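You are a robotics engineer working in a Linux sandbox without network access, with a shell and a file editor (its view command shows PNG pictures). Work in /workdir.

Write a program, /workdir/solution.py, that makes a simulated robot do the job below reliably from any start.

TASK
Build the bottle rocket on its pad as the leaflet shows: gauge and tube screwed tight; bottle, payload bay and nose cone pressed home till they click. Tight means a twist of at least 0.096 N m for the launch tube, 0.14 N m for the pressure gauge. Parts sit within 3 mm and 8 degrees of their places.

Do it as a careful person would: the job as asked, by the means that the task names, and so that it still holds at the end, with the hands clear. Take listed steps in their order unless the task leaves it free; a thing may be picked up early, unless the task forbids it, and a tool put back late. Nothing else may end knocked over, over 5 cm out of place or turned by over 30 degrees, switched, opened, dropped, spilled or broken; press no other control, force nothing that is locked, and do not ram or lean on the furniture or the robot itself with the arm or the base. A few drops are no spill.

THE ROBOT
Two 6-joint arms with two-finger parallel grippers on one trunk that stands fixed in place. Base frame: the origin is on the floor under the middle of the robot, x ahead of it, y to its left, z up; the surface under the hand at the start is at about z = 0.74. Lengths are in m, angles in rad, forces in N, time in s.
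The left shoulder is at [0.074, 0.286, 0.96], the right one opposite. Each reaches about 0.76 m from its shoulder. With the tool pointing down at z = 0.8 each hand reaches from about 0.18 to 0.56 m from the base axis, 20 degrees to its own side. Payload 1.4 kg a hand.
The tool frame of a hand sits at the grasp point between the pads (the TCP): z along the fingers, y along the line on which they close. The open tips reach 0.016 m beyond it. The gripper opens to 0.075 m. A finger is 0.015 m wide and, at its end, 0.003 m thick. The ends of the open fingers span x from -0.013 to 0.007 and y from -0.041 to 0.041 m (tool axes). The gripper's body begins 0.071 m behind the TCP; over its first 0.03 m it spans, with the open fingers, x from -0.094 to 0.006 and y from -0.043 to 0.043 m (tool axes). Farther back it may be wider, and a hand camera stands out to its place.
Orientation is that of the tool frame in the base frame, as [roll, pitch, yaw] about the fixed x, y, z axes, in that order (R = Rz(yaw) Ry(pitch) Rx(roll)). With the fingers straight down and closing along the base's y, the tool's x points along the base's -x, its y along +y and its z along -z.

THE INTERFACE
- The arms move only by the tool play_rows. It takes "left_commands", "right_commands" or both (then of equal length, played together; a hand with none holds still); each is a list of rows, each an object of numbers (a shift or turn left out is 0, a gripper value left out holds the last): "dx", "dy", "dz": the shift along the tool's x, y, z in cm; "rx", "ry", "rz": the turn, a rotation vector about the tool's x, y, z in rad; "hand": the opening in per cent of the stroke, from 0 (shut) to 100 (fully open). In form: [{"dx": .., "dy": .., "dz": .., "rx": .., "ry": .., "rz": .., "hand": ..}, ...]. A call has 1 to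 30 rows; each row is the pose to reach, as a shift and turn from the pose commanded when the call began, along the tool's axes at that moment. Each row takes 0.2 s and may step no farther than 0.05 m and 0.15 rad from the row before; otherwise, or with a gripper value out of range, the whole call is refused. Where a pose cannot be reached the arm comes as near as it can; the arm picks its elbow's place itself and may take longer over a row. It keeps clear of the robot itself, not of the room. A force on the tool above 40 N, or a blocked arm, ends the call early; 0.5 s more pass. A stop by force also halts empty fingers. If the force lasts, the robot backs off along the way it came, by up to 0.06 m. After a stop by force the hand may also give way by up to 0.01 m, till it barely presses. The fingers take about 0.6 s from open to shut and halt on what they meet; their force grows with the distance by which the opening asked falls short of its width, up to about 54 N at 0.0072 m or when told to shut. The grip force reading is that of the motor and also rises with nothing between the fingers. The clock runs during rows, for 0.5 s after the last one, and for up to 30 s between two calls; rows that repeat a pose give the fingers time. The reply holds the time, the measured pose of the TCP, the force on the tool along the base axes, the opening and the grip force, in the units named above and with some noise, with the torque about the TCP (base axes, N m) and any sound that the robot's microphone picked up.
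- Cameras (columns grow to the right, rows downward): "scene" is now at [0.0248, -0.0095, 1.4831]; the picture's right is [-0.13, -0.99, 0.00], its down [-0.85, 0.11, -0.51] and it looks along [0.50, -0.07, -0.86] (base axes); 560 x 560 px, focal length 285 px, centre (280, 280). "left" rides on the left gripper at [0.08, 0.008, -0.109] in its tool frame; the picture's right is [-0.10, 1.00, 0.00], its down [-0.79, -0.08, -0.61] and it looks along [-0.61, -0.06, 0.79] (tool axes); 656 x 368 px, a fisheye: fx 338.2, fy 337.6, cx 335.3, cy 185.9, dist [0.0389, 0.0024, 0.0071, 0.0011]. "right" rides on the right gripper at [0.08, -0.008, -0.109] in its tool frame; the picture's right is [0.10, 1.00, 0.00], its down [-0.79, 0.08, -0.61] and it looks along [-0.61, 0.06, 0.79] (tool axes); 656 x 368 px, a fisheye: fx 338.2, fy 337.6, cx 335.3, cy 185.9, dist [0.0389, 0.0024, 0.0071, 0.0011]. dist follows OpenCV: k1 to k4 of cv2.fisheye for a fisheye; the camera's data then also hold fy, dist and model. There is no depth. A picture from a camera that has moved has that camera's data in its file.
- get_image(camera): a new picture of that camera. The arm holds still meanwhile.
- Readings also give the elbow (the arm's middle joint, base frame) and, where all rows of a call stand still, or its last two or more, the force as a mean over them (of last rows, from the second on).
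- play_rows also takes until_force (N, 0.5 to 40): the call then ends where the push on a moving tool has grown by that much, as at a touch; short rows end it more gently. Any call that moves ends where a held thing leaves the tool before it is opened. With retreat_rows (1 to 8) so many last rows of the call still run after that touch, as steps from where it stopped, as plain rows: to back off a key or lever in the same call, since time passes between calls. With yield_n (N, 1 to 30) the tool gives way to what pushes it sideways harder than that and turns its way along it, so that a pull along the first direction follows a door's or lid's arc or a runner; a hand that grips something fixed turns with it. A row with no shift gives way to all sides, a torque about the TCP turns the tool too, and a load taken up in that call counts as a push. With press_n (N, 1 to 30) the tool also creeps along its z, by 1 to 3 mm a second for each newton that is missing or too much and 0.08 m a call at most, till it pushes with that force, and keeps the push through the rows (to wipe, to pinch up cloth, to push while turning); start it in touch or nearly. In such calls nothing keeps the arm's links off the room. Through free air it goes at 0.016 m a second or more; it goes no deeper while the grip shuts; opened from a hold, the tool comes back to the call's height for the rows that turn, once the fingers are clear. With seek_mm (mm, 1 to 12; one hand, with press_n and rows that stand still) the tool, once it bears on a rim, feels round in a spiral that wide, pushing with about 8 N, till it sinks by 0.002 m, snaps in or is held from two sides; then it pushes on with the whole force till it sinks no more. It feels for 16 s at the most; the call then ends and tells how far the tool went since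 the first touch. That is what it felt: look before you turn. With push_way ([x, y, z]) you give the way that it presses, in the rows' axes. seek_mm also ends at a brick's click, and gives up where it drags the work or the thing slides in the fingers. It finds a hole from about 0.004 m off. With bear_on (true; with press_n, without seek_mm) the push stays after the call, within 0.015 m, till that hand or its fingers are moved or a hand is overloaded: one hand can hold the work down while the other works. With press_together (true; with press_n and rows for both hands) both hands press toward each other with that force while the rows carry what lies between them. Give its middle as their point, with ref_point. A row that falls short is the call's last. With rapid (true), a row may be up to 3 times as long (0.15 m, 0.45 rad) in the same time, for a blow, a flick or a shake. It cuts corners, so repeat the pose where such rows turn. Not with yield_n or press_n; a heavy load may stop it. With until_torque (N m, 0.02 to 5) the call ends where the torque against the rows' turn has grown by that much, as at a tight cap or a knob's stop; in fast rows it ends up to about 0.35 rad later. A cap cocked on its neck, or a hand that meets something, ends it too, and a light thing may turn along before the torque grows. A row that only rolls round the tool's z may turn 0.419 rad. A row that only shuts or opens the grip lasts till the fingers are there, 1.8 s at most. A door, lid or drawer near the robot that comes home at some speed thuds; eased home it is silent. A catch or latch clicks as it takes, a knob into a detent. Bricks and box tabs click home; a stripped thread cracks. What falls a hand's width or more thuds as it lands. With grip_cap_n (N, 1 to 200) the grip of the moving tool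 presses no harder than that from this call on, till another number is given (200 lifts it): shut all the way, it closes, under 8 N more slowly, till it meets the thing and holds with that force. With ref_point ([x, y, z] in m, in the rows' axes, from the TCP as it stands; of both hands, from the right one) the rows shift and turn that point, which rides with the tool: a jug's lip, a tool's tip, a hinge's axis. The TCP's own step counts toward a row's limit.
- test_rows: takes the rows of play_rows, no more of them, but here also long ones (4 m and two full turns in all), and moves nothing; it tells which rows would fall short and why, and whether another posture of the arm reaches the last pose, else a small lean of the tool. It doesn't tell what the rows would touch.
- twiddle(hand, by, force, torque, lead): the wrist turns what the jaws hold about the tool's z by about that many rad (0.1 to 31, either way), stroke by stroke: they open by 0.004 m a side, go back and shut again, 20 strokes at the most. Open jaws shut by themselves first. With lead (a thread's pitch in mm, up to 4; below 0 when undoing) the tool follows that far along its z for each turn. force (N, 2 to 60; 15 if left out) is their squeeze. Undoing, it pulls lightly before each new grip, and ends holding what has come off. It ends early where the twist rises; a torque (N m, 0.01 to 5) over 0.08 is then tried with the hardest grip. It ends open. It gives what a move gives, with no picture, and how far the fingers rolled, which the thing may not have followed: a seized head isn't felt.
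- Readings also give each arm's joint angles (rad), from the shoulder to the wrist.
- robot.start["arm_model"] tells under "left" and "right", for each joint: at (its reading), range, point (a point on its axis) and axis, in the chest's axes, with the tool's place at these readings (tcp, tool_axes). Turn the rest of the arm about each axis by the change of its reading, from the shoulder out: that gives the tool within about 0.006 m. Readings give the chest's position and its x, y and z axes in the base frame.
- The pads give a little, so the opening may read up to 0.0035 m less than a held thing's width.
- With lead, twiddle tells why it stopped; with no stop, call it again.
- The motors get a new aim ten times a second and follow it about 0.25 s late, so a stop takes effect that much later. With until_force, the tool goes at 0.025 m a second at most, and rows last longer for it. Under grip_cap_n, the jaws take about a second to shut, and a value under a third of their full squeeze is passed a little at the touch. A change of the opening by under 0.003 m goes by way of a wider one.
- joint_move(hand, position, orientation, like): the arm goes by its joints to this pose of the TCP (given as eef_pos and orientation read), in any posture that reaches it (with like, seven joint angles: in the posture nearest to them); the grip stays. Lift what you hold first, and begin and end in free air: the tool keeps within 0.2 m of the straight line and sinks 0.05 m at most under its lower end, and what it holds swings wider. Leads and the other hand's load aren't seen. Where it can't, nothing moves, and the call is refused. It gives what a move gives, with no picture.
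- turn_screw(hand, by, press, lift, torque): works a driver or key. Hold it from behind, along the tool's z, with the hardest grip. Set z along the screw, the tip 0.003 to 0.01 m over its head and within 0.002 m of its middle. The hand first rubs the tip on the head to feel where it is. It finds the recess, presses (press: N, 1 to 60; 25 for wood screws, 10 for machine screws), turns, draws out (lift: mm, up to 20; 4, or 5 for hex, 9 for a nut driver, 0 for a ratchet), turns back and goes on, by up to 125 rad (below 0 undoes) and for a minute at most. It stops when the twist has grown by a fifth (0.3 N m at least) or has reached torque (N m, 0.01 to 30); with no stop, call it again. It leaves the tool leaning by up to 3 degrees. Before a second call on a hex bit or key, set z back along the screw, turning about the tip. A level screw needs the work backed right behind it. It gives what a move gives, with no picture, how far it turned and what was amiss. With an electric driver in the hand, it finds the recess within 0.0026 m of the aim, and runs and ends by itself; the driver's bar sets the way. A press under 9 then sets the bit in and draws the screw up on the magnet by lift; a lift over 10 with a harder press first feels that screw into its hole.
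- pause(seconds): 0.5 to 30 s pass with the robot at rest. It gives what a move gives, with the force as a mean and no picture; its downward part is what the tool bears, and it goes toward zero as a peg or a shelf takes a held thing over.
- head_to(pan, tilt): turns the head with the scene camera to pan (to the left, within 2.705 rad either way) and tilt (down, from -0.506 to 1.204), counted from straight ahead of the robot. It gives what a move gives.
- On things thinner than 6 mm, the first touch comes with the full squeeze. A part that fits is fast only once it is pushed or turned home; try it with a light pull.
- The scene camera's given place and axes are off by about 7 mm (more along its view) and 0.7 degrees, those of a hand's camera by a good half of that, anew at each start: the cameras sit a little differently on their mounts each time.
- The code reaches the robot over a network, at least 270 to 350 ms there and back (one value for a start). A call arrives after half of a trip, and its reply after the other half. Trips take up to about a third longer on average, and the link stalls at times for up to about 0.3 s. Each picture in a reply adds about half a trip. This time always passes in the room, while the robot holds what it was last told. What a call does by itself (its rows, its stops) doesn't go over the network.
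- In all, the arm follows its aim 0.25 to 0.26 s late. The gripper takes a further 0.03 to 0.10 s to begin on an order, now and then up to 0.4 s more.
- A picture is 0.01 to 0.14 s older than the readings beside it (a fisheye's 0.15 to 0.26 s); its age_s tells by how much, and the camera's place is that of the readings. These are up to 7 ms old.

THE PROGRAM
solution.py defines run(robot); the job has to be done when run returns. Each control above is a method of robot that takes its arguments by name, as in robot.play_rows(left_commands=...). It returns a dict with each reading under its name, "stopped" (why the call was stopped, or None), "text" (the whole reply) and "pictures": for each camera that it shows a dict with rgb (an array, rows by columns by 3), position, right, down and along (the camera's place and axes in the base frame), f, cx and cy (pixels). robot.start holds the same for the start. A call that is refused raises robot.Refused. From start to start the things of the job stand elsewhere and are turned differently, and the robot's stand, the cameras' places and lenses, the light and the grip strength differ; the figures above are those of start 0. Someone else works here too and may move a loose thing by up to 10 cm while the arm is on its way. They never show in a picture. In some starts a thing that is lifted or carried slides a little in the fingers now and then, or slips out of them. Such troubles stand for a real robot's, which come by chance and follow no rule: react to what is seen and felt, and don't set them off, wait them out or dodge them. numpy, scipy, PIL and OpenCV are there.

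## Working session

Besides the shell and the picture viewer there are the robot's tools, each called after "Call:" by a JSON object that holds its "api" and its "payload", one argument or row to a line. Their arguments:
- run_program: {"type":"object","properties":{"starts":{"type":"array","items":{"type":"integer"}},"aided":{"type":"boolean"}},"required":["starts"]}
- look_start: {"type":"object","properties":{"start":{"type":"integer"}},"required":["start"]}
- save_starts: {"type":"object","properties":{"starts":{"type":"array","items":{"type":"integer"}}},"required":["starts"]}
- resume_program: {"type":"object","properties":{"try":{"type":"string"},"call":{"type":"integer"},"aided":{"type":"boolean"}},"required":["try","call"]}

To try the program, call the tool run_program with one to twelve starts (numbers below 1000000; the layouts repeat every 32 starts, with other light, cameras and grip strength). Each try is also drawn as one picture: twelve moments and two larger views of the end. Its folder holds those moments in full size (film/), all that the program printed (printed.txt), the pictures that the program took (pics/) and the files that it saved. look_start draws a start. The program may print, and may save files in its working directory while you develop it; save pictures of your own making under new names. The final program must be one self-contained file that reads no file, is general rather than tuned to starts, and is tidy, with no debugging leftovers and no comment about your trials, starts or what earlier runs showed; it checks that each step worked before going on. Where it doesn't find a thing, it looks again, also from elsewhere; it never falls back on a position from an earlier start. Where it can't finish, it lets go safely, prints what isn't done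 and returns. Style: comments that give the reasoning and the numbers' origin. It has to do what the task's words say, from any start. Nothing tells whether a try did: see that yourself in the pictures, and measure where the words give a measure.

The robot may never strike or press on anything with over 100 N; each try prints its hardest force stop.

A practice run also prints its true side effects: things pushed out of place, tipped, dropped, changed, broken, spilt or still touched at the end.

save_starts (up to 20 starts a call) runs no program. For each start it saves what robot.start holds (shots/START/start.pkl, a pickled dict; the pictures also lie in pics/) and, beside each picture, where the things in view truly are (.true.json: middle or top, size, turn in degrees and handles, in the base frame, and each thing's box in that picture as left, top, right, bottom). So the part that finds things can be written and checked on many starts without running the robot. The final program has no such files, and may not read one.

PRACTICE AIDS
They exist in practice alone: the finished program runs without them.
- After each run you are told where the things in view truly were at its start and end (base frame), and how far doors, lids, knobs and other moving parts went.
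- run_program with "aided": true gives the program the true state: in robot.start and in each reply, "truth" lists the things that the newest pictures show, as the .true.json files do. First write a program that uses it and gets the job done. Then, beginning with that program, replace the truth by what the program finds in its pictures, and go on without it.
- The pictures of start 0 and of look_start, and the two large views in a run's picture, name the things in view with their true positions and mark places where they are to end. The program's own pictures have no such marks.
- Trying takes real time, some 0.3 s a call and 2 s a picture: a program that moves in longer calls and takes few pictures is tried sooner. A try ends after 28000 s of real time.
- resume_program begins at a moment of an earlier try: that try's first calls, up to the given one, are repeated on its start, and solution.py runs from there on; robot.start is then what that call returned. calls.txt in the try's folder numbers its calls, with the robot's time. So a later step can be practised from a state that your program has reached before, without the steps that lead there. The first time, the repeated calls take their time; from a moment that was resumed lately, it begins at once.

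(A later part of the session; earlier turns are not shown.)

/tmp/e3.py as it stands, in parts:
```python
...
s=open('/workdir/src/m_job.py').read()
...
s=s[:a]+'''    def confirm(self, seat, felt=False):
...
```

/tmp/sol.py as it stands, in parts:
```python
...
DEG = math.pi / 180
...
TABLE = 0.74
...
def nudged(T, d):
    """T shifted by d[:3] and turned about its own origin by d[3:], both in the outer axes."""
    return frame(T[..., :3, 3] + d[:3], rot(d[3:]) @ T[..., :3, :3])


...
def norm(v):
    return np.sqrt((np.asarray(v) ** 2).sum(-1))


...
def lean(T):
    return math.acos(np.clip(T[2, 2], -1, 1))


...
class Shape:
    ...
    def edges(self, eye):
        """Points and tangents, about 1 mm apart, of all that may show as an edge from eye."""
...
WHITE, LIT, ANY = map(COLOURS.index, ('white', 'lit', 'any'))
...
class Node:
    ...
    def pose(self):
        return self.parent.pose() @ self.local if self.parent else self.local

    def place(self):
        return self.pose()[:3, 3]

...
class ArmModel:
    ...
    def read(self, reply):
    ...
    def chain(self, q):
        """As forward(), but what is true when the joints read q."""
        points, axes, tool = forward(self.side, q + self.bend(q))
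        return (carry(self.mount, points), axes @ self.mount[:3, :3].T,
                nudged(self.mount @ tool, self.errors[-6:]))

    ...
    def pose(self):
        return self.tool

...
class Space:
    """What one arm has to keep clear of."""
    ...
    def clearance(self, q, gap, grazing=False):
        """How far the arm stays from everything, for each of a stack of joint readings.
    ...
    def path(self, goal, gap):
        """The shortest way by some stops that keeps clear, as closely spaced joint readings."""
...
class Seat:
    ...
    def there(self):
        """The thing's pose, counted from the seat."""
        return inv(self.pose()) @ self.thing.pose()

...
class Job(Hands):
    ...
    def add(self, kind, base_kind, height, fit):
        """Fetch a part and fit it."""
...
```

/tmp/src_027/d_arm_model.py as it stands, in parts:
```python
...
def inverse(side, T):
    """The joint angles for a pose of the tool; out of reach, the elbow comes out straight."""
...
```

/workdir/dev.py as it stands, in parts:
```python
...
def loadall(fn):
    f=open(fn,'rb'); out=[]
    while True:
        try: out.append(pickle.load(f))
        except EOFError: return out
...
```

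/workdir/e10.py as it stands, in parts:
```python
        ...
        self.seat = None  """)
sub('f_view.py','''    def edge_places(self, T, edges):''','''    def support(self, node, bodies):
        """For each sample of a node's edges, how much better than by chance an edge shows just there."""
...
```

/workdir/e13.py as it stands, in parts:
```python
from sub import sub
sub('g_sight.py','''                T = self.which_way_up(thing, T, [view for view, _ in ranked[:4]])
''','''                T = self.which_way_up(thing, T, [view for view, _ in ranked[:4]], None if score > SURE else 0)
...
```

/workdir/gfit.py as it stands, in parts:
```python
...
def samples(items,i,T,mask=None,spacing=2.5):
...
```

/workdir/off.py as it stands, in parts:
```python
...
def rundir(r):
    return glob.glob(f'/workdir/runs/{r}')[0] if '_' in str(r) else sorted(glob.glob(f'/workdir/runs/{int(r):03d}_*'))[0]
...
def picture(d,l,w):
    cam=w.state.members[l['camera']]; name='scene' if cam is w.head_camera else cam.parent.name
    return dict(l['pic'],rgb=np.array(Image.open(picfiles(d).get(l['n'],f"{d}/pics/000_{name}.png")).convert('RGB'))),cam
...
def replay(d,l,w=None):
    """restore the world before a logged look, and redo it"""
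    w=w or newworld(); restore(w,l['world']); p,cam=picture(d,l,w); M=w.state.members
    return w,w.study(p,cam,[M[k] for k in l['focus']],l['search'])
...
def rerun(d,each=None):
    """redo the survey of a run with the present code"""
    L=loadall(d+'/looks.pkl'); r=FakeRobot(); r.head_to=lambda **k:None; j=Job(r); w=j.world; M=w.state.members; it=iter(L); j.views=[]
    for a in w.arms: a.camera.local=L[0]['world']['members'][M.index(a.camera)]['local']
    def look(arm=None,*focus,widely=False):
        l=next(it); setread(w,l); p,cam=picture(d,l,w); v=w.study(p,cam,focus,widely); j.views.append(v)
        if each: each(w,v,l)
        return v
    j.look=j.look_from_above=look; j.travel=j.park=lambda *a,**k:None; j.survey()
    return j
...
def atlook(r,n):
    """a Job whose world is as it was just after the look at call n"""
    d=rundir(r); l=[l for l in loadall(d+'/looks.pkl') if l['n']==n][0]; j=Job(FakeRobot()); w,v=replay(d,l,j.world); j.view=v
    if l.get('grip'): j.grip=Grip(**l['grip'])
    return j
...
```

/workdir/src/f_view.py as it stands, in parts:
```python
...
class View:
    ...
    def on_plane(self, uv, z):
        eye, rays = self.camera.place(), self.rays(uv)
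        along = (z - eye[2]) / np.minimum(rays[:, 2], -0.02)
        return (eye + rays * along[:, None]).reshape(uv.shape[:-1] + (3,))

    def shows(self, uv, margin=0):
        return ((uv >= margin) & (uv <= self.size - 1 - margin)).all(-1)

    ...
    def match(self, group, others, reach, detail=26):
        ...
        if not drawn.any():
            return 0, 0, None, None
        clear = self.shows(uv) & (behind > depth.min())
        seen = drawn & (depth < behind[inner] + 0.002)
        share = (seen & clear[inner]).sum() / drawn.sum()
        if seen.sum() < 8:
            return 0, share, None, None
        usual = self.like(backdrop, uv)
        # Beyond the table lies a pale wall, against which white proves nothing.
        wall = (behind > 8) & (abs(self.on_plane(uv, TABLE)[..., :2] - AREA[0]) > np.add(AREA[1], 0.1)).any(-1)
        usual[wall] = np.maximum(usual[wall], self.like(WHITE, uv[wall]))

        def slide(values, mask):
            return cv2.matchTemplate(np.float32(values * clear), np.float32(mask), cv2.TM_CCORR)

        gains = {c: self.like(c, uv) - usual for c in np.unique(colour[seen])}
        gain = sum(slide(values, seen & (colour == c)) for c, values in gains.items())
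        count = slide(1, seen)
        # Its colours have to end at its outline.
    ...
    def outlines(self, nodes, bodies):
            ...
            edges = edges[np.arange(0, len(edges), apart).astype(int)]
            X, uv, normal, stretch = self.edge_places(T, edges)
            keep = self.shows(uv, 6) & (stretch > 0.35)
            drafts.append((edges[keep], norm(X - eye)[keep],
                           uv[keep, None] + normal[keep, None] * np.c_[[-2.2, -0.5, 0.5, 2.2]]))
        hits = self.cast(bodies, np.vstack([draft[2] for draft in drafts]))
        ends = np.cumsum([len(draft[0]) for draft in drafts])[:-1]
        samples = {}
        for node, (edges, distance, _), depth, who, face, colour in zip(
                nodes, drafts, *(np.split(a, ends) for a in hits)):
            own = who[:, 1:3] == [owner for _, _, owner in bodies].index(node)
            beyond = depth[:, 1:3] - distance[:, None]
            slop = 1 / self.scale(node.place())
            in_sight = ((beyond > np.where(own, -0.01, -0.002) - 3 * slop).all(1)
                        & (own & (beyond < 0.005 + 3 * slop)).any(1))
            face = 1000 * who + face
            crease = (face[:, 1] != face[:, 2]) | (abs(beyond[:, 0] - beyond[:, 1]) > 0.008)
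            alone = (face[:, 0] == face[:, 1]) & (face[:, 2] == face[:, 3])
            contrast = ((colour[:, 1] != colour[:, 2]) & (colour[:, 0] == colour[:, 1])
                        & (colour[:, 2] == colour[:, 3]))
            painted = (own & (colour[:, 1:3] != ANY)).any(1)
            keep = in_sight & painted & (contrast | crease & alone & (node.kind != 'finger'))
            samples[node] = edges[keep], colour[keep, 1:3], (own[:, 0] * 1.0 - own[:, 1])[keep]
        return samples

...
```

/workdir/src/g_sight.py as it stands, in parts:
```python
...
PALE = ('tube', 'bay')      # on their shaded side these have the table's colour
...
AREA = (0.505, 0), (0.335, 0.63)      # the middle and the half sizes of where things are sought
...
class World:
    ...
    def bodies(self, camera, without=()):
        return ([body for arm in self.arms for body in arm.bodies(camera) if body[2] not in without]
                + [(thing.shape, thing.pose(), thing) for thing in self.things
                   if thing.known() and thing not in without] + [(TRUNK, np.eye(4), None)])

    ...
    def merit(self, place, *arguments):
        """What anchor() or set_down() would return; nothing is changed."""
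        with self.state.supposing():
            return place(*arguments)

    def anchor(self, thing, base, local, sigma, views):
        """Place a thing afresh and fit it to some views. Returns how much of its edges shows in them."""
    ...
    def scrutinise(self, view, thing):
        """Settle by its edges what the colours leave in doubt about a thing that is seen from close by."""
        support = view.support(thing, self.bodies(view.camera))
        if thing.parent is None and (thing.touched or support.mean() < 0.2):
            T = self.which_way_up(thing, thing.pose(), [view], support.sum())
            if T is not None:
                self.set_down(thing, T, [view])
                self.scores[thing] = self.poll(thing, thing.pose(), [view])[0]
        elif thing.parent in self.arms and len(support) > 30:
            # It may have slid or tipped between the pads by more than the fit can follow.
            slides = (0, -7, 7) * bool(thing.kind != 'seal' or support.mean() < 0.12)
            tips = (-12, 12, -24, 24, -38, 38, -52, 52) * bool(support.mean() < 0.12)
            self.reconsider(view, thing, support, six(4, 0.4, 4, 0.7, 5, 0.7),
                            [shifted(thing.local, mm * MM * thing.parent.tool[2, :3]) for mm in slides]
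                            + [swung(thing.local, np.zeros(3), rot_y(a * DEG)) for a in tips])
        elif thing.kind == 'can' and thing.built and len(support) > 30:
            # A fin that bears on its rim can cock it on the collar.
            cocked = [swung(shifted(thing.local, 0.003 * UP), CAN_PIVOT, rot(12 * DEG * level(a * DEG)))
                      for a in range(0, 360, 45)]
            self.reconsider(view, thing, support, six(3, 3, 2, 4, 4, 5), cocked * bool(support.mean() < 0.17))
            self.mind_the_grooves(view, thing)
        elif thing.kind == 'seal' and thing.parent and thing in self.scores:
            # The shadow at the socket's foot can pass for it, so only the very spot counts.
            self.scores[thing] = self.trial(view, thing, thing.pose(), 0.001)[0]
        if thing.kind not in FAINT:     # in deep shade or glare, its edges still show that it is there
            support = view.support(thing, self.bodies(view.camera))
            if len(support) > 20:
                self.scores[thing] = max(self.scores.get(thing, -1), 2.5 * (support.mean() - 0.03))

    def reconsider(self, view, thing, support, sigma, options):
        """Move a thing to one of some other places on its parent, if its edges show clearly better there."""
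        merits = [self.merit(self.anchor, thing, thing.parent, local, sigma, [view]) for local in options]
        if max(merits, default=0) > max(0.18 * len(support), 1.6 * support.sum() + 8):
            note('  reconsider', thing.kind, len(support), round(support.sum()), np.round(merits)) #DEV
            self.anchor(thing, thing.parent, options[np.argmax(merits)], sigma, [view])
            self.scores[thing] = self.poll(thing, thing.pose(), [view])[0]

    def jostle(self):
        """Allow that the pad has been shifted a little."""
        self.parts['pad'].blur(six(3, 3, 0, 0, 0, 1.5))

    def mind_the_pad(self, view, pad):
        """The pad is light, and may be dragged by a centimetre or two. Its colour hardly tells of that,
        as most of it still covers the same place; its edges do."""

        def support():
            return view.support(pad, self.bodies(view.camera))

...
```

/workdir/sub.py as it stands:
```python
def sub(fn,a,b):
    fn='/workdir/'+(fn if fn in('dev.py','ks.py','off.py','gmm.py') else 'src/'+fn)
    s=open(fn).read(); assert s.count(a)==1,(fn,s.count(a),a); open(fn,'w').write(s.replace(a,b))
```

View /workdir/v/a.png

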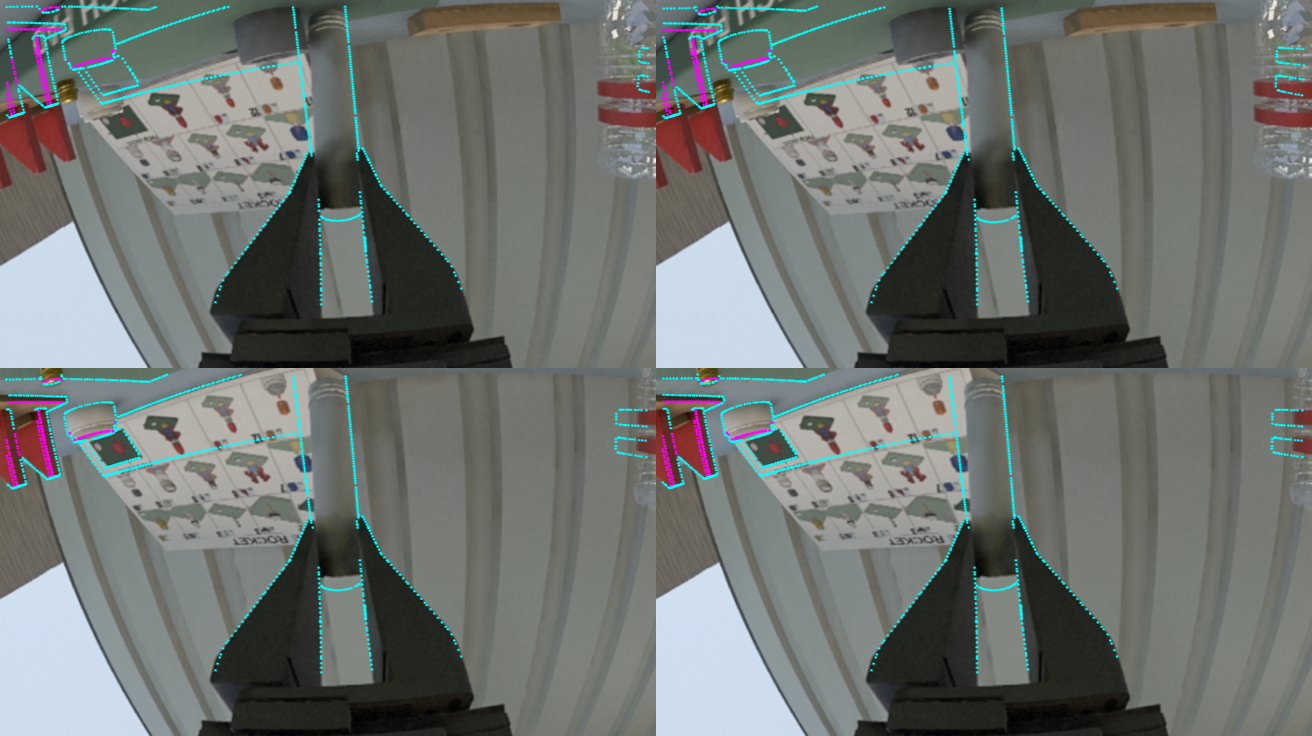

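```bash
cd /workdir && export OMP_NUM_THREADS=1 OPENBLAS_NUM_THREADS=1; python3 - <<'E'
exec(open('/workdir/off.py').read())
np.set_printoptions(precision=3)
j=atlook('058_start174',43); w=j.world; t=w.parts['tube']; arm=t.parent
m=[m for m in loadall('runs/058_start174/moves.pkl') if m['n']==44][0]
cmd=nudged(m['cmd'],-m['lead']); goal=inverse(arm.side,cmd)
sp=Space(w,arm,loaded=True); q=sp.path(goal,arm.gap); c=sp.clearance(q,arm.gap)
T=arm.chain(q)[2]
for i in range(0,len(q),5): print(i,(T[i]@t.local)[:3,3],round(c[i]*1e3),q[i].round(2))
print(len(q),(T[-1]@t.local)[:3,3],c[-1]); print('socket',w.parts['socket'].place(),'stand',w.parts['stand'].place(),'stud',w.parts['stud'].place())
E
sed -n 1,71p src/d_arm_model.py | head -40
```

```text
0 [0.751 0.067 0.771] 8 [-0.39  1.36  0.69 -0.07  1.22 -0.09]
5 [0.746 0.068 0.776] 14 [-0.39  1.31  0.77 -0.1   1.22 -0.09]
10 [0.741 0.07  0.782] 20 [-0.39  1.26  0.84 -0.13  1.22 -0.09]
15 [0.735 0.073 0.787] 21 [-0.39  1.21  0.92 -0.16  1.22 -0.09]
20 [0.726 0.067 0.791] 23 [-0.4   1.17  0.99 -0.18  1.21 -0.1 ]
25 [0.71  0.048 0.792] 29 [-0.44  1.13  1.06 -0.21  1.18 -0.11]
30 [0.693 0.031 0.792] 33 [-0.48  1.1   1.13 -0.24  1.15 -0.12]
35 [0.675 0.015 0.793] 35 [-0.52  1.06  1.2  -0.27  1.12 -0.13]
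40 [ 0.656 -0.     0.794] 35 [-0.56  1.02  1.27 -0.3   1.09 -0.14]
45 [ 0.637 -0.014  0.795] 35 [-0.6   0.99  1.34 -0.33  1.06 -0.16]
50 [ 0.617 -0.026  0.796] 35 [-0.64  0.95  1.41 -0.35  1.02 -0.17]
55 [ 0.597 -0.037  0.797] 35 [-0.68  0.91  1.48 -0.38  0.99 -0.18]
60 [ 0.576 -0.046  0.798] 35 [-0.72  0.88  1.54 -0.41  0.96 -0.19]
65 [ 0.555 -0.054  0.799] 19 [-0.76  0.84  1.61 -0.44  0.93 -0.2 ]
70 [ 0.534 -0.06   0.8  ] 17 [-0.8   0.81  1.68 -0.47  0.9  -0.21]
74 [ 0.521 -0.063  0.8  ] 0.01800060015820394
socket [ 0.521 -0.063  0.762] stand [0.763 0.113 0.74 ] stud [ 0.495 -0.176  0.763]


# ---------------------------------------------------------------------------
# The arms' kinematics
# ---------------------------------------------------------------------------

# Link lengths and joint ranges are those of robot.start["arm_model"]. The angles here are the
# right arm's six moving joints; the left arm is the same arm on the other side.
DOWN = np.diag([-1.0, 1.0, -1.0])
UPPER_ARM, FOREARM, WRIST_LINK = 0.264, np.array([0.245, 0, 0.06]), 0.074
WRIST = np.array([-0.044, 0, -0.1663])      # where the last two axes meet, in the tool's frame
# The elbow is kept from straightening fully, and from folding the hand into the upper arm.
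JOINT_LOW = np.array([-1.9, -1.51, 0.36, -1.51, 0.35, -2.03])
JOINT_HIGH = np.array([1.9, 2.03, 2.66, 1.51, 2.79, 2.03])


def shoulder(side):
    return np.array([0.06, 0.3 * side, 0.96])


def pointing(yaw, tilt):
    """The tool's axes with the fingers leaning from straight down by tilt, toward yaw."""
    return rot_z(yaw) @ rot_y(-tilt) @ DOWN


def forward(side, q):
    """A point on each joint's axis, these axes, and the tool's pose."""
    q = np.moveaxis(q, -1, 0)
    R0 = rot_z(q[0])
    R1, R2 = R0 @ rot_y(q[1]), R0 @ rot_y(q[1] + q[2] - TURN / 4)
    R3 = R0 @ rot_y(q[1] + q[2] + q[3] - TURN / 2)
    R4 = R3 @ rot_x(TURN / 4 - q[4])
    R5 = R4 @ rot_z(-q[5]) @ DOWN
    links = [shoulder(side) + 0 * R0[..., 0], 0.02 * R0[..., 0], UPPER_ARM * R1[..., 2],
             R2 @ FOREARM, -WRIST_LINK * R3[..., 2], 0 * R0[..., 0]]
    points = np.cumsum(np.stack(links, -2), -2)
    axes = np.stack([R0[..., 2], R0[..., 1], R0[..., 1], R0[..., 1], -R3[..., 0], R5[..., 2]], -2)
    return points, axes, frame(points[..., 5, :] - R5 @ WRIST, R5)
```

```bash
cd /workdir && export OMP_NUM_THREADS=1 OPENBLAS_NUM_THREADS=1; cp -r src old/src_058; python3 - <<'E'
from sub import sub
sub('f_view.py','''    def shows(self, uv, margin=0):''','''    def past_the_table(self, uv):
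        """Beyond the table lies a pale wall, against which white proves nothing."""
        return (abs(self.on_plane(uv, TABLE)[..., :2] - AREA[0]) > np.add(AREA[1], 0.1)).any(-1)

    def shows(self, uv, margin=0):''')
sub('f_view.py','''        # Beyond the table lies a pale wall, against which white proves nothing.
        wall = (behind > 8) & (abs(self.on_plane(uv, TABLE)[..., :2] - AREA[0]) > np.add(AREA[1], 0.1)).any(-1)
''','''        wall = (behind > 8) & self.past_the_table(uv)
''')
sub('f_view.py','''        for node, (edges, distance, _), depth, who, face, colour in zip(''','''        for node, (edges, distance, uv), depth, who, face, colour in zip(''')
sub('f_view.py','''            samples[node] = edges[keep]''','''            if node.kind in PALE:
                colour = np.where((who < 0) & self.past_the_table(uv), WHITE, colour)
            samples[node] = edges[keep]''')
sub('g_sight.py','''            slides = (0, -7, 7) * bool(''','''            slides = (0, -7, 7, -14, 14) * bool(''')
sub('g_sight.py','''        """Move a thing to one of some other places on its parent, if its edges show clearly better there."""
        merits = [self.merit(self.anchor, thing, thing.parent, local, sigma, [view]) for local in options]
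        if max(merits, default=0) > max(0.18 * len(support), 1.6 * support.sum() + 8):
            note('  reconsider', thing.kind, len(support), round(support.sum()), np.round(merits)) #DEV
''','''        """Move a thing to one of some other places on its parent, if its edges show clearly better there.

        Any fresh fit gains a little by bending to this one picture. So a place is held against the best
        of the fresh fits that have stayed put; the tube's sides show as well however far it has slid."""
        middle = thing.middle()

        def outcome(local):
            return self.anchor(thing, thing.parent, local, sigma, [view]), norm(thing.middle() - middle)

        merits, moves = np.reshape([self.merit(outcome, local) for local in options], (-1, 2)).T
        staying = max(merits[moves < 0.005], default=np.inf)
        needed = min(1.6 * support.sum() + 8, 1.1 * max(staying, support.sum()) + 5)
        if max(merits, default=0) > max(0.18 * len(support), needed):
            note('  reconsider', thing.kind, len(support), round(support.sum()), np.round(merits), np.round(moves * 1e3)) #DEV
''')
E
cat > /tmp/t.py <<'E'
exec(open('/workdir/off.py').read())
def note(*a): print('    ',*a)
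for r,ns in (('058_start174',(32,38,43,48,50,53,55)),('058_start177',(40,42,46,47,50,51)),('058_start167',(50,54)),('058_start171',(50,54)),('058_start187',(47,51))):
    d=rundir(r)
    for l in loadall(d+'/looks.pkl'):
        if l['n'] in ns:
            w,v=replay(d,l); t=w.parts['tube']; x=[x for x in l['truth'] if 'tube' in x['name']][0]; s=v.support(t,w.bodies(v.camera))
            print(r,l['n'],'%.2f'%w.scores.get(t,np.nan),(t.middle()-x['centre'])*1e3,'t%.0f/%d'%(lean(t.pose())/DEG,x['tilt']),len(s),round(s.sum()))
E
python3 /tmp/t.py
```

```text
058_start174 32 0.51 [ 12.9 -11.    0.8] t0/0 123 29
058_start174 38 0.16 [ 13.5 -11.3   0.8] t0/0 184 17
058_start174 43 0.16 [ 12.3 -10.7   1.9] t2/1 139 13
058_start174 48 0.03 [-12.9  -4.2  -1.5] t3/27 140 6
058_start174 50 0.07 [-13.2  -5.7  -2.5] t1/29 140 8
058_start174 53 0.06 [-12.7  -5.2  -1. ] t3/28 142 8
058_start174 55 0.17 [ -6.7 -12.9  -2.5] t0/30 139 14
058_start177 40 0.91 [  6.8   7.1 -14.3] t0/1 170 67
058_start177 42 0.72 [  5.7   5.3 -14.9] t2/1 163 52
058_start177 46 0.80 [  5.9   5.1 -15. ] t0/1 162 57
058_start177 47 0.61 [  6.    5.1 -15.1] t0/1 112 30
058_start177 50 0.77 [  6.4   5.3 -15.2] t0/1 168 57
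058_start177 51 0.64 [  6.5   5.4 -15.1] t0/1 109 31
058_start167 50 0.50 [12.2 -1.   0.6] t0/1 92 21
058_start167 54 0.49 [12.7 -0.8  0.8] t0/1 75 17
       reconsider tube 75 7 [21. 16. 15. 18.  0. -0. -0. -2.  0. -1. -1.  0. -2.] [ 1.  6.  5. 11. 14.  6.  5. 13. 13. 19. 19. 26. 26.]
058_start171 50 0.50 [ 2.6 -2.1 -0.2] t0/0 89 21
058_start171 54 0.09 [ 2.7 -2.3  0.8] t0/1 76 5
058_start187 47 0.23 [6.9 0.2 0.4] t1/1 82 10
058_start187 51 0.33 [6.3 0.1 0.4] t0/0 84 14
```

```bash
cd /workdir && export OMP_NUM_THREADS=1 OPENBLAS_NUM_THREADS=1; python3 - <<'E'
from sub import sub
sub('g_sight.py','1.1 * max(staying, support.sum()) + 5)','max(staying, support.sum()) + 6)')
E
sed -i 's/^def note.*/def note(*a): pass\n_r=World.reconsider\ndef rec(w,v,t,s,sig,opts):\n    print("     ",round(s.sum()),np.round([w.merit(w.anchor,t,t.parent,o,sig,[v]) for o in opts])); return _r(w,v,t,s,sig,opts)\nWorld.reconsider=rec/' /tmp/t.py; python3 /tmp/t.py | head -26
```

```text
058_start174 32 0.51 [ 12.9 -11.    0.8] t0/0 123 29
058_start174 38 0.16 [ 13.5 -11.3   0.8] t0/0 184 17
      13 [21. 24. 15. 24. 13. 23. 16. 10.  8.  8.  6.  5. -1.]
058_start174 43 0.16 [ 12.3 -10.7   1.9] t2/1 139 13
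      6 [10. 13.  8.  6.  8.  9. 12. 15. 13. 14.  8. 10.  1.]
058_start174 48 0.03 [-12.9  -4.2  -1.5] t3/27 140 6
      8 [10. 14.  8. 11. 11. 10. 14. 14. 11. 13.  9.  7. 14.]
058_start174 50 0.07 [-13.2  -5.7  -2.5] t1/29 140 8
      8 [ 9. 15. 10. 10.  8. 11. 12. 15. 14. 14.  9. 11.  7.]
058_start174 53 0.06 [-12.7  -5.2  -1. ] t3/28 142 8
      14 [16. 20. 16. 17. 18. 15. 18. 16. 20. 16. 18.  8. 21.]
058_start174 55 0.17 [ -6.7 -12.9  -2.5] t0/30 139 14
      67 [66. 59. 66. 51. 68.]
058_start177 40 0.91 [  6.8   7.1 -14.3] t0/1 170 67
      52 [51. 42. 52. 38. 60.]
058_start177 42 0.97 [ 6.1  5.3 -1. ] t3/1 144 60
      57 [56. 47. 55. 39. 64.]
058_start177 46 1.00 [ 6.1  5.1 -1.2] t1/1 149 64
      30 [33. 32. 33. 27. 40.]
058_start177 47 0.93 [5.9 5.1 0. ] t0/1 99 40
      57 [56. 46. 57. 40. 62.]
058_start177 50 0.77 [  6.4   5.3 -15.2] t0/1 168 57
      31 [32. 34. 33. 30. 36.]
058_start177 51 0.64 [  6.5   5.4 -15.1] t0/1 109 31
      21 [24. 25. 23. 23. 19.]
058_start167 50 0.50 [12.2 -1.   0.6] t0/1 92 21
```

```bash
cd /workdir && awk '/=== seal/{p=1} p' runs/058_start169/log.txt | grep -v '^\[[0-9]*\]   \(step\)' | head -120 | cut -c1-170
```

```text
[164] === seal
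[164] leg 3.6 right tilt 40 goal
[168] look r | seal 0.88 e[ 2.   5.1 -0.3] t0/0
[173] look r | seal 0.67 e[ 2.   5.2 -0.3] t0/0
[176] gap 31.6
[178] look r | seal 0.65 e[2.2 5.2 0.2] t1/0
[178] leg 2.6 right tilt 39 goal
[180] look r | seal 0.88 e[4.3 5.1 1.6] t0/1 | tube 1.07 e[3.8 6.1 0.3] t0/0
[182] helper worth 2.4 far 0.25
[183] aligned seal aside [0. 0. 0.]
[184] look r | seal 0.77 e[4.5 5.8 1.3] t0/0 | tube 1.03 e[3.8 6.  0.2] t0/0
[185] look l | seal 0.85 e[4.7 6.1 1. ] t0/0 | tube 0.76 e[3.8 6.1 0.2] t0/0
[186]   to 88.5 h 86.7 off [-0.1 -0.8] [-0.3  0.   0.1] F [-1.7 -0.1 -0.1] 
[187]   to 86.5 h 86.9 off [ 0.2 -0.2] [-0.2 -0.   0.2] F [1.1 0.5 1.2] 
[188] look r | seal 0.78 e[4.4 6.4 0.3] t0/0 | tube 0.65 e[3.9 6.2 0.2] t0/0
[189] look l | seal 0.78 e[3.4 6.4 0.5] t0/0 | tube 0.79 e[3.8 6.2 0.2] t0/0
[190]   to 84.5 h 85.8 off [1.1 0. ] [-0.1 -0.4  0.1] F [5.4 3.4 0.3] 
[191]   to 82.5 h 82.9 off [-0.2 -0.1] [ 0.1 -0.1 -0.1] F [5.6 4.1 0.5] 
[192]   to 80.5 h 81.5 off [-0.2 -0.4] [ 0.  -0.1 -0.2] F [2.2 1.5 0.9] 
[193]   to 78.5 h 80.6 off [-0.   0.1] [ 0.1 -0.2 -0.2] F [-0.8 -1.1  0.2] 
[194]   to 76.5 h 79.1 off [ 0.  -0.2] [ 0.1 -0.3 -0.2] F [ 0.1 -0.9  0.7] 
[195]   to 74.5 h 78.3 off [0.3 0.2] [ 0.2 -0.4 -0.2] F [-0.7 -0.3  0.3] 
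[196]   >> stopped in row 1 (right hand): the held thing left the tool; the commanded pose is now the measured one
[196] TROUBLE the right arm was stopped: stopped in row 1 (right hand): the held thing left the tool; the commanded pose is now the measured one
[199] look r | seal 0.03 e[ 0.9  5.2 25.4] t1/28
[200] look l | seal -0.15 e[ 0.9  4.9 25.5] t1/28
[202] === seal
[202] home? seal [0. 0. 0.] lean 0.0 score nan
[202] helper worth 2.6 far 0.2
[204] look l | seal -0.28 e[  4.8   6.8 -72.6] t0/28
[205] look r | seal nan e[  4.8   6.8 -72.6] t0/28
[205] home? seal [0. 0. 0.] lean 0.0 score -0.28
[205] helper worth 2.7 far 0.2
[208] look l | seal -0.30 e[  4.9   6.7 -72.6] t0/28
[209] look r | seal -0.47 e[  5.    6.8 -72.5] t0/28
[209] home? seal [0. 0. 0.] lean 0.0 score -0.30
[209]   find seal [(-0.17, [0.53, 0.01]), (0.31, [0.53, 0.01]), (0.46, [0.53, 0.01]), (0.36, [0.53, 0.01]), (0.32, [0.53, 0.01]), (0.36, [0.53, 0.01]), (0.35, [0.53, 0.01
[209] home? seal [ 0.   0.6 73.3] lean 27.2 score 0.58
[209] leg 3.3 right tilt 50 goal
[212] look r | seal 0.74 e[4.  5.2 0.4] t27/28
[217] look r | seal 0.82 e[3.9 5.1 0.5] t28/28
[219] gap 32.4
[220]   >> stopped in row 4 (right hand): the held thing left the tool; the commanded pose is now the measured one
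[220] TROUBLE the right arm was stopped: stopped in row 4 (right hand): the held thing left the tool; the commanded pose is now the measured one
[223] look r | seal 0.17 e[ 4.7  7.6 10.1] t27/42
[225] === seal
[225] home? seal [0. 0. 0.] lean 0.0 score nan
[225] helper worth 2.4 far 0.2
[227] look l | seal -0.32 e[  7.3   3.9 -72.5] t0/42
[228] look r | seal nan e[  7.3   3.7 -72.5] t0/42
[228] home? seal [0. 0. 0.] lean 0.0 score -0.32
[228] helper worth 2.7 far 0.2
[231] look l | seal -0.35 e[  7.4   3.6 -72.4] t0/42
[232] look r | seal -0.47 e[  7.6   4.3 -72.5] t0/42
[232] home? seal [0. 0. 0.] lean 0.0 score -0.35
[232]   find seal [(-0.19, [0.53, 0.01]), (0.15, [0.53, 0.01]), (0.27, [0.53, 0.01]), (0.19, [0.53, 0.01]), (0.2, [0.53, 0.01]), (0.23, [0.53, 0.01]), (0.32, [0.53, 0.01]
[232] === seek seal
[245]   find seal [(0.01, [0.53, 0.01]), (0.3, [0.53, 0.01]), (0.3, [0.53, 0.01]), (0.25, [0.53, 0.01]), (0.3, [0.53, 0.01]), (0.44, [0.53, 0.01]), (0.51, [0.53, 0.01]), 
[245] home? seal [ 1.1  0.4 70.9] lean 28.0 score 0.56
[245] leg 3.5 right tilt 50 goal
[247] look r | seal 0.51 e[ 6.1  5.9 -1.7] t28/42
[252] look r | seal 0.50 e[ 6.1  5.9 -1.6] t29/42
[256] gap 32.4
[258]   reconsider seal 94 10 [25. 18.  6. 28. 26.  2. 12.  0.  0.  0.  0.]
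[258] look r | seal 0.70 e[6.6 6.5 2.7] t33/30
[258] leg 3.1 right tilt 43 goal
[260] look r | seal 0.77 e[5.5 5.5 0.9] t0/5 | tube 0.91 e[3.4 5.3 0.3] t0/0
[262] helper worth 1.1 far 0.25
[263] aligned seal aside [0. 0. 0.]
[264] look r | seal 0.76 e[5.5 5.3 0.5] t0/5 | tube 0.97 e[3.5 5.3 0.4] t0/0
[265] look l | seal nan e[5.5 5.2 0.5] t0/5 | tube 0.79 e[3.5 5.3 0.4] t0/0
[266]   to 88.5 h 89.1 off [-0.  -0.6] [-0.1  0.2  0.1] F [-1.6 -1.1  0.9] 
[267]   to 86.5 h 88.4 off [0.6 0.4] [-0.   0.1  0.1] F [-0.9 -1.   0.1] 
[268] look r | seal 0.73 e[5.4 5.  1. ] t0/5 | tube 0.73 e[3.5 5.2 0.4] t0/0
[269] look l | seal nan e[5.3 4.9 1. ] t0/5 | tube 0.81 e[3.5 5.2 0.4] t0/0
[270]   to 84.5 h 87.2 off [0.4 0.4] [0.3 0.1 0.1] F [0.9 0.2 0.7] 
[271]   to 82.5 h 85.2 off [0.7 0. ] [0.3 0.1 0.1] F [-0.6 -0.1  1.4] 
[272]   to 80.5 h 83.9 off [0.1 1.3] [ 0.3 -0.   0.2] F [1.9 1.5 1.2] 
[273]   to 78.5 h 81.5 off [ 1.  -0.2] [-0.  -0.2 -0.1] F [2.9 1.9 1.1] 
[274]   to 76.5 h 79.6 off [ 0.3 -0.2] [-0.  -0.2 -0.1] F [0.7 0.3 0.5] 
[275]   to 74.5 h 78.3 off [0.7 0.2] [ 0.1 -0.3 -0.1] F [-0.4 -0.6 -0.3] 
[276]   >> stopped in row 1 (right hand): the held thing left the tool; the commanded pose is now the measured one
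[276] TROUBLE the right arm was stopped: stopped in row 1 (right hand): the held thing left the tool; the commanded pose is now the measured one
[278]   >> stopped in row 3 (right hand): the held thing left the tool; the commanded pose is now the measured one
[278] === seal
[278] leg 3.3 right tilt 42 goal
[282] look r | seal 0.39 e[4.9 5.1 3.9] t0/14 | tube 0.68 e[4.  5.7 0.4] t0/0
[284] helper worth 1.3 far 0.25
[285] aligned seal aside [0. 0. 0.]
[286] look r | seal 0.37 e[4.9 4.5 4.2] t1/14 | tube 0.56 e[3.9 5.4 0.4] t0/0
[287] look l | seal nan e[4.8 4.4 4.1] t1/14 | tube 1.00 e[3.5 5.3 0.4] t0/0
[288]   to 88.5 h 90.4 off [0.2 1.6] [ 0.  -0.   0.4] F [-2.6 -1.8 -0.2] 
[289]   to 86.5 h 91.1 off [1.4 1.5] [ 0.2 -0.2  0.3] F [0.8 0.6 0.6] 
[290] look r | seal 0.41 e[4.6 5.2 3.9] t1/14 | tube 0.71 e[3.5 5.2 0.4] t0/0
[291] look l | seal nan e[4.6 5.2 3.9] t1/14 | tube 1.06 e[3.5 5.2 0.4] t0/0
[292]   to 84.5 h 85.9 off [-0.6  0.2] [ 0.1 -0.1  0.3] F [-5.1 -4.3 -0.8] 
[293]   to 82.5 h 86.0 off [-0.2  0.6] [ 0.1 -0.2  0.3] F [-0.5 -0.1  0.5] 
[294]   to 80.5 h 84.9 off [0.4 0.6] [ 0.2 -0.3  0.3] F [0.1 0.3 0.7] 
[295]   to 78.5 h 82.7 off [-0.2 -0.1] [ 0.1 -0.2  0.3] F [0.5 0.7 0.8] 
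[296]   to 76.5 h 81.8 off [0.7 0.2] [ 0.2 -0.3  0.1] F [-0.1  0.2 -0.2] 
[297]   to 74.5 h 79.9 off [0.1 0.4] [ 0.1 -0.2 -0.1] F [-1.4 -1.   0.4] 
[298]   to 72.5 h 78.9 off [0.1 0.2] [ 0.1 -0.2 -0.1] F [-3.  -1.9  0.6] 
[299]   to 70.5 h 79.0 off [0.1 0.4] [ 0.1 -0.2 -0.1] F [-1.2 -0.4  1.8] 
[300]   to 68.5 h 78.6 off [0.  0.5] [ 0.1 -0.3 -0.1] F [ 0.  -0.8  2.5] 
[301]   to 66.5 h 78.2 off [ 0.5 -0. ] [ 0.1 -0.3 -0.1] F [ 0.  -1.6  3.4] 
[302]   to 64.5 h 78.1 off [0.5 0.3] [ 0.2 -0.4 -0.1] F [-0.3 -0.8  3.8] 
[303]   to 62.5 h 77.8 off [0.9 0.9] [ 0.3 -0.6 -0.1] F [-0.6 -1.1  4.3] 
[305]   >> stopped in row 2 (right hand): the held thing left the tool; the commanded pose is now the measured one
[305] TROUBLE the right arm was stopped: stopped in row 2 (right hand): the held thing left the tool; the commanded pose is now the measured one
[308] look r | seal -0.32 e[167.6  39.4 127.9] t2/90
[309] look l | seal nan e[308.6  62.8 815.8] t2/89
[311] === seal
[311] home? seal [0. 0. 0.] lean 0.0 score nan
[311] helper worth 2.3 far 0.25
[313] look l | seal -0.30 e[315.5  70.1 724.6] t0/90
[314] look r | seal nan e[315.5  70.2 724.6] t0/90
[314] home? seal [0. 0. 0.] lean 0.0 score -0.30
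[314] helper worth 2.7 far 0.2
[317] look l | seal -0.27 e[315.4  70.1 724.6] t0/90
[318] look r | seal -0.53 e[315.5  70.3 724.6] t0/90
```

```bash
cd /workdir && for f in runs/05[5-8]*/log.txt; do echo "$(dirname $f | cut -c6-) $(grep -c 'aligned seal' $f) | $(awk '/=== seal/{p=1} /=== collar/{p=0} p&&/TROUBLE|sweep$/{sub(/TROUBLE the /,""); sub(/arm was stopped.*held thing left.*/,"LEFT"); printf "%s; ", substr($0,1,36)}' $f | cut -c1-330)"; done
```

```text
055_start111 1 | 
056_start111 1 | 
057_start128 1 | 
057_start129 4 | [302] seal does not sit in its place; [313] left LEFT; [316] TROUBLE no way to bring the se; [327] seal does not sit in the hand ; [367] seal does not sit in its place; [415] seal does not sit in its place; [426] right LEFT; 
057_start131 1 | [274] seal is no longer between the ; 
057_start132 2 | [244] seal is no longer between the ; 
057_start133 1 | 
057_start134 1 | 
057_start136 1 | 
057_start137 1 | [438] seal does not sit in its place; [454] left LEFT; [482] left LEFT; [514] seal has moved; [514] TROUBLE no way to bring the se; 
057_start148 1 | [275] seal is no longer between the ; 
057_start155 1 | 
057_start156 4 | [312] seal is no longer between the ; [370] seal does not sit in its place; [385] left LEFT; [423] seal does not sit in its place; [436] right LEFT; [458] seal is not where it was; [476] right LEFT; 
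057_start157 5 | [295] seal is no longer between the ; [330] right LEFT; [389] seal does not sit in its place; [439] seal does not sit in its place; [449] right LEFT; [452] TROUBLE no way to bring the se; 
058_start160 2 | [173] seal does not sit in its place; 
058_start161 1 | 
058_start162 1 | [159] seal does not sit in its place; [159] === sweep; 
058_start163 2 | [167] seal is no longer between the ; [225] seal does not sit in its place; 
058_start165 2 | [133] seal is no longer between the ; [169] seal is no longer between the ; [227] seal does not sit in its place; 
058_start167 2 | [152] left LEFT; 
058_start169 3 | [196] right LEFT; [220] right LEFT; [276] right LEFT; [305] right LEFT; [355] seal has moved; [371] seal is no longer between the ; [414] seal has moved; [432] seal is no longer between the ; [473] seal is not to be seen; 
058_start171 1 | 
058_start174 0 | 
058_start177 0 | 
058_start180 2 | [193] seal does not sit in its place; [199] TROUBLE no way to bring the se; [205] TROUBLE no way to bring the se; [241] right LEFT; 
058_start187 1 | [138] seal is no longer between the ; [168] seal is no longer between the ; 
```

```bash
cd /workdir && s(){ echo "--- $1"; awk -F'[][]' -v a=$2 -v b=$3 '$2>=a && $2<=b' runs/$1/log.txt | cut -c1-150; }; s 058_start163 158 170; s 058_start165 124 136; s 058_start165 158 172; s 058_start187 128 141;  s 058_start187 160 176; s 057_start131 266 280; s 057_start132 236 246; s 057_start148 268 280
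```

```text
--- 058_start163
[163] gap 31.5
[165] look r | seal -0.18 e[ 1.6  4.4 30.1] t1/0
[167] TROUBLE the seal is no longer between the fingers
[167] === seal
[167] === seek seal
--- 058_start165
[124] look l | seal 0.81 e[ 0.9  6.  -0.2] t0/0
[129] gap 31.4
[131] look l | seal -0.22 e[ 1.7  6.7 31.4] t1/0
[133] TROUBLE the seal is no longer between the fingers
[133] === seal
[133] === seek seal
--- 058_start165
[158] look l | seal 0.76 e[ 0.3  6.3 -0.3] t0/0
[163] gap 31.4
[165] look l | seal 0.84 e[ 1.7  6.7 -0. ] t1/0
[165] leg 2.6 left tilt 29 goal
[166]   >> heard: thud
[167] look l | seal -0.49 e[ 28.7 -16.8 124. ] t1/0 | tube 1.05 e[2.9 5.4 0.1] t0/0
[169] TROUBLE the seal is no longer between the fingers
[169] === seal
[169] === seek seal
--- 058_start187
[129] look r | seal 0.64 e[ 9.8  5.8 -0.3] t0/0
[132] gap 30.9
[134] look r | seal 0.64 e[10.   4.6  0.3] t2/0
[134] leg 2.6 right tilt 40 goal
[135]   >> heard: thud
[136] look r | seal -0.42 e[ 27.8 -36.2 119.8] t1/180 | tube 1.00 e[ 7.3  0.2 -0.1] t0/0
[138] TROUBLE the seal is no longer between the fingers
[138] === seal
[138] === seek seal
--- 058_start187
[161] look l | seal 0.68 e[ 7.  -0.9 -0.3] t0/180
[164] gap 31.3
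[166] look l | seal 0.12 e[ 7.1 -1.9 31.2] t0/180
[168] TROUBLE the seal is no longer between the fingers
[168] === seal
[168] === seek seal
--- 057_start131
[268] gap 30.7
[270]   reconsider seal 187 4 [55. 60. 40. 14. 36.  0.  7.  0. 18.]
[270] look r | seal 0.72 e[-1.   4.8 -0.7] t1/1
[270] leg 2.5 right tilt 38 goal
[272]   reconsider seal 185 14 [74. 74. 68. 45. 27. 23. 10.  0. 30.]
[272] look r | seal 0.71 e[ 6.7  5.1 -0.4] t0/1 | tube 1.22 e[ 2.9  3.1 -0.4] t0/0
[273]   >> heard: thud
[274] TROUBLE the seal is no longer between the fingers
[274] === seal
[274] === seek seal
--- 057_start132
[237]   reconsider seal 194 11 [72. 75. 63. 42. 20. 10.  3.  0. 34.]
[237] look r | seal 0.69 e[-3.   1.7 -0.3] t1/1 | tube 1.24 e[-4.9  0.2 -0.3] t0/0
[238]   >> heard: thud
[239] helper worth 2.5 far 0.25
[240] aligned seal aside [0. 0. 0.]
[241] look r | seal -0.61 e[ 28.9 -28.6 116.7] t1/180 | tube 0.74 e[-4.8  0.2 -0.2] t0/0
[242] look l | seal nan e[ 29.  -28.7 116.8] t0/180 | tube 1.34 e[-4.6  0.1 -0.1] t0/0
[244] TROUBLE the seal is no longer between the fingers
[244] === seal
[244] home? seal [0. 0. 0.] lean 0.0 score nan
[244] helper worth 2.6 far 0.2
[246] look l | seal -0.48 e[ 33.6 -29.9  20.2] t0/180
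--- 057_start148
[269] gap 31.3
[271]   reconsider seal 180 21 [62. 55. 61. 68. 13. 34. 15.  0. 24.]
[271] look l | seal 0.85 e[-1.3  3.1  0.2] t3/1
[271] leg 2.5 left tilt 37 goal
[273] look l | seal -0.33 e[-162.8 -304.2  147.9] t1/0 | tube 1.18 e[-3.8  3.4 -0.1] t0/0
[275] TROUBLE the seal is no longer between the fingers
[275] === seal
[275] === seek seal
```

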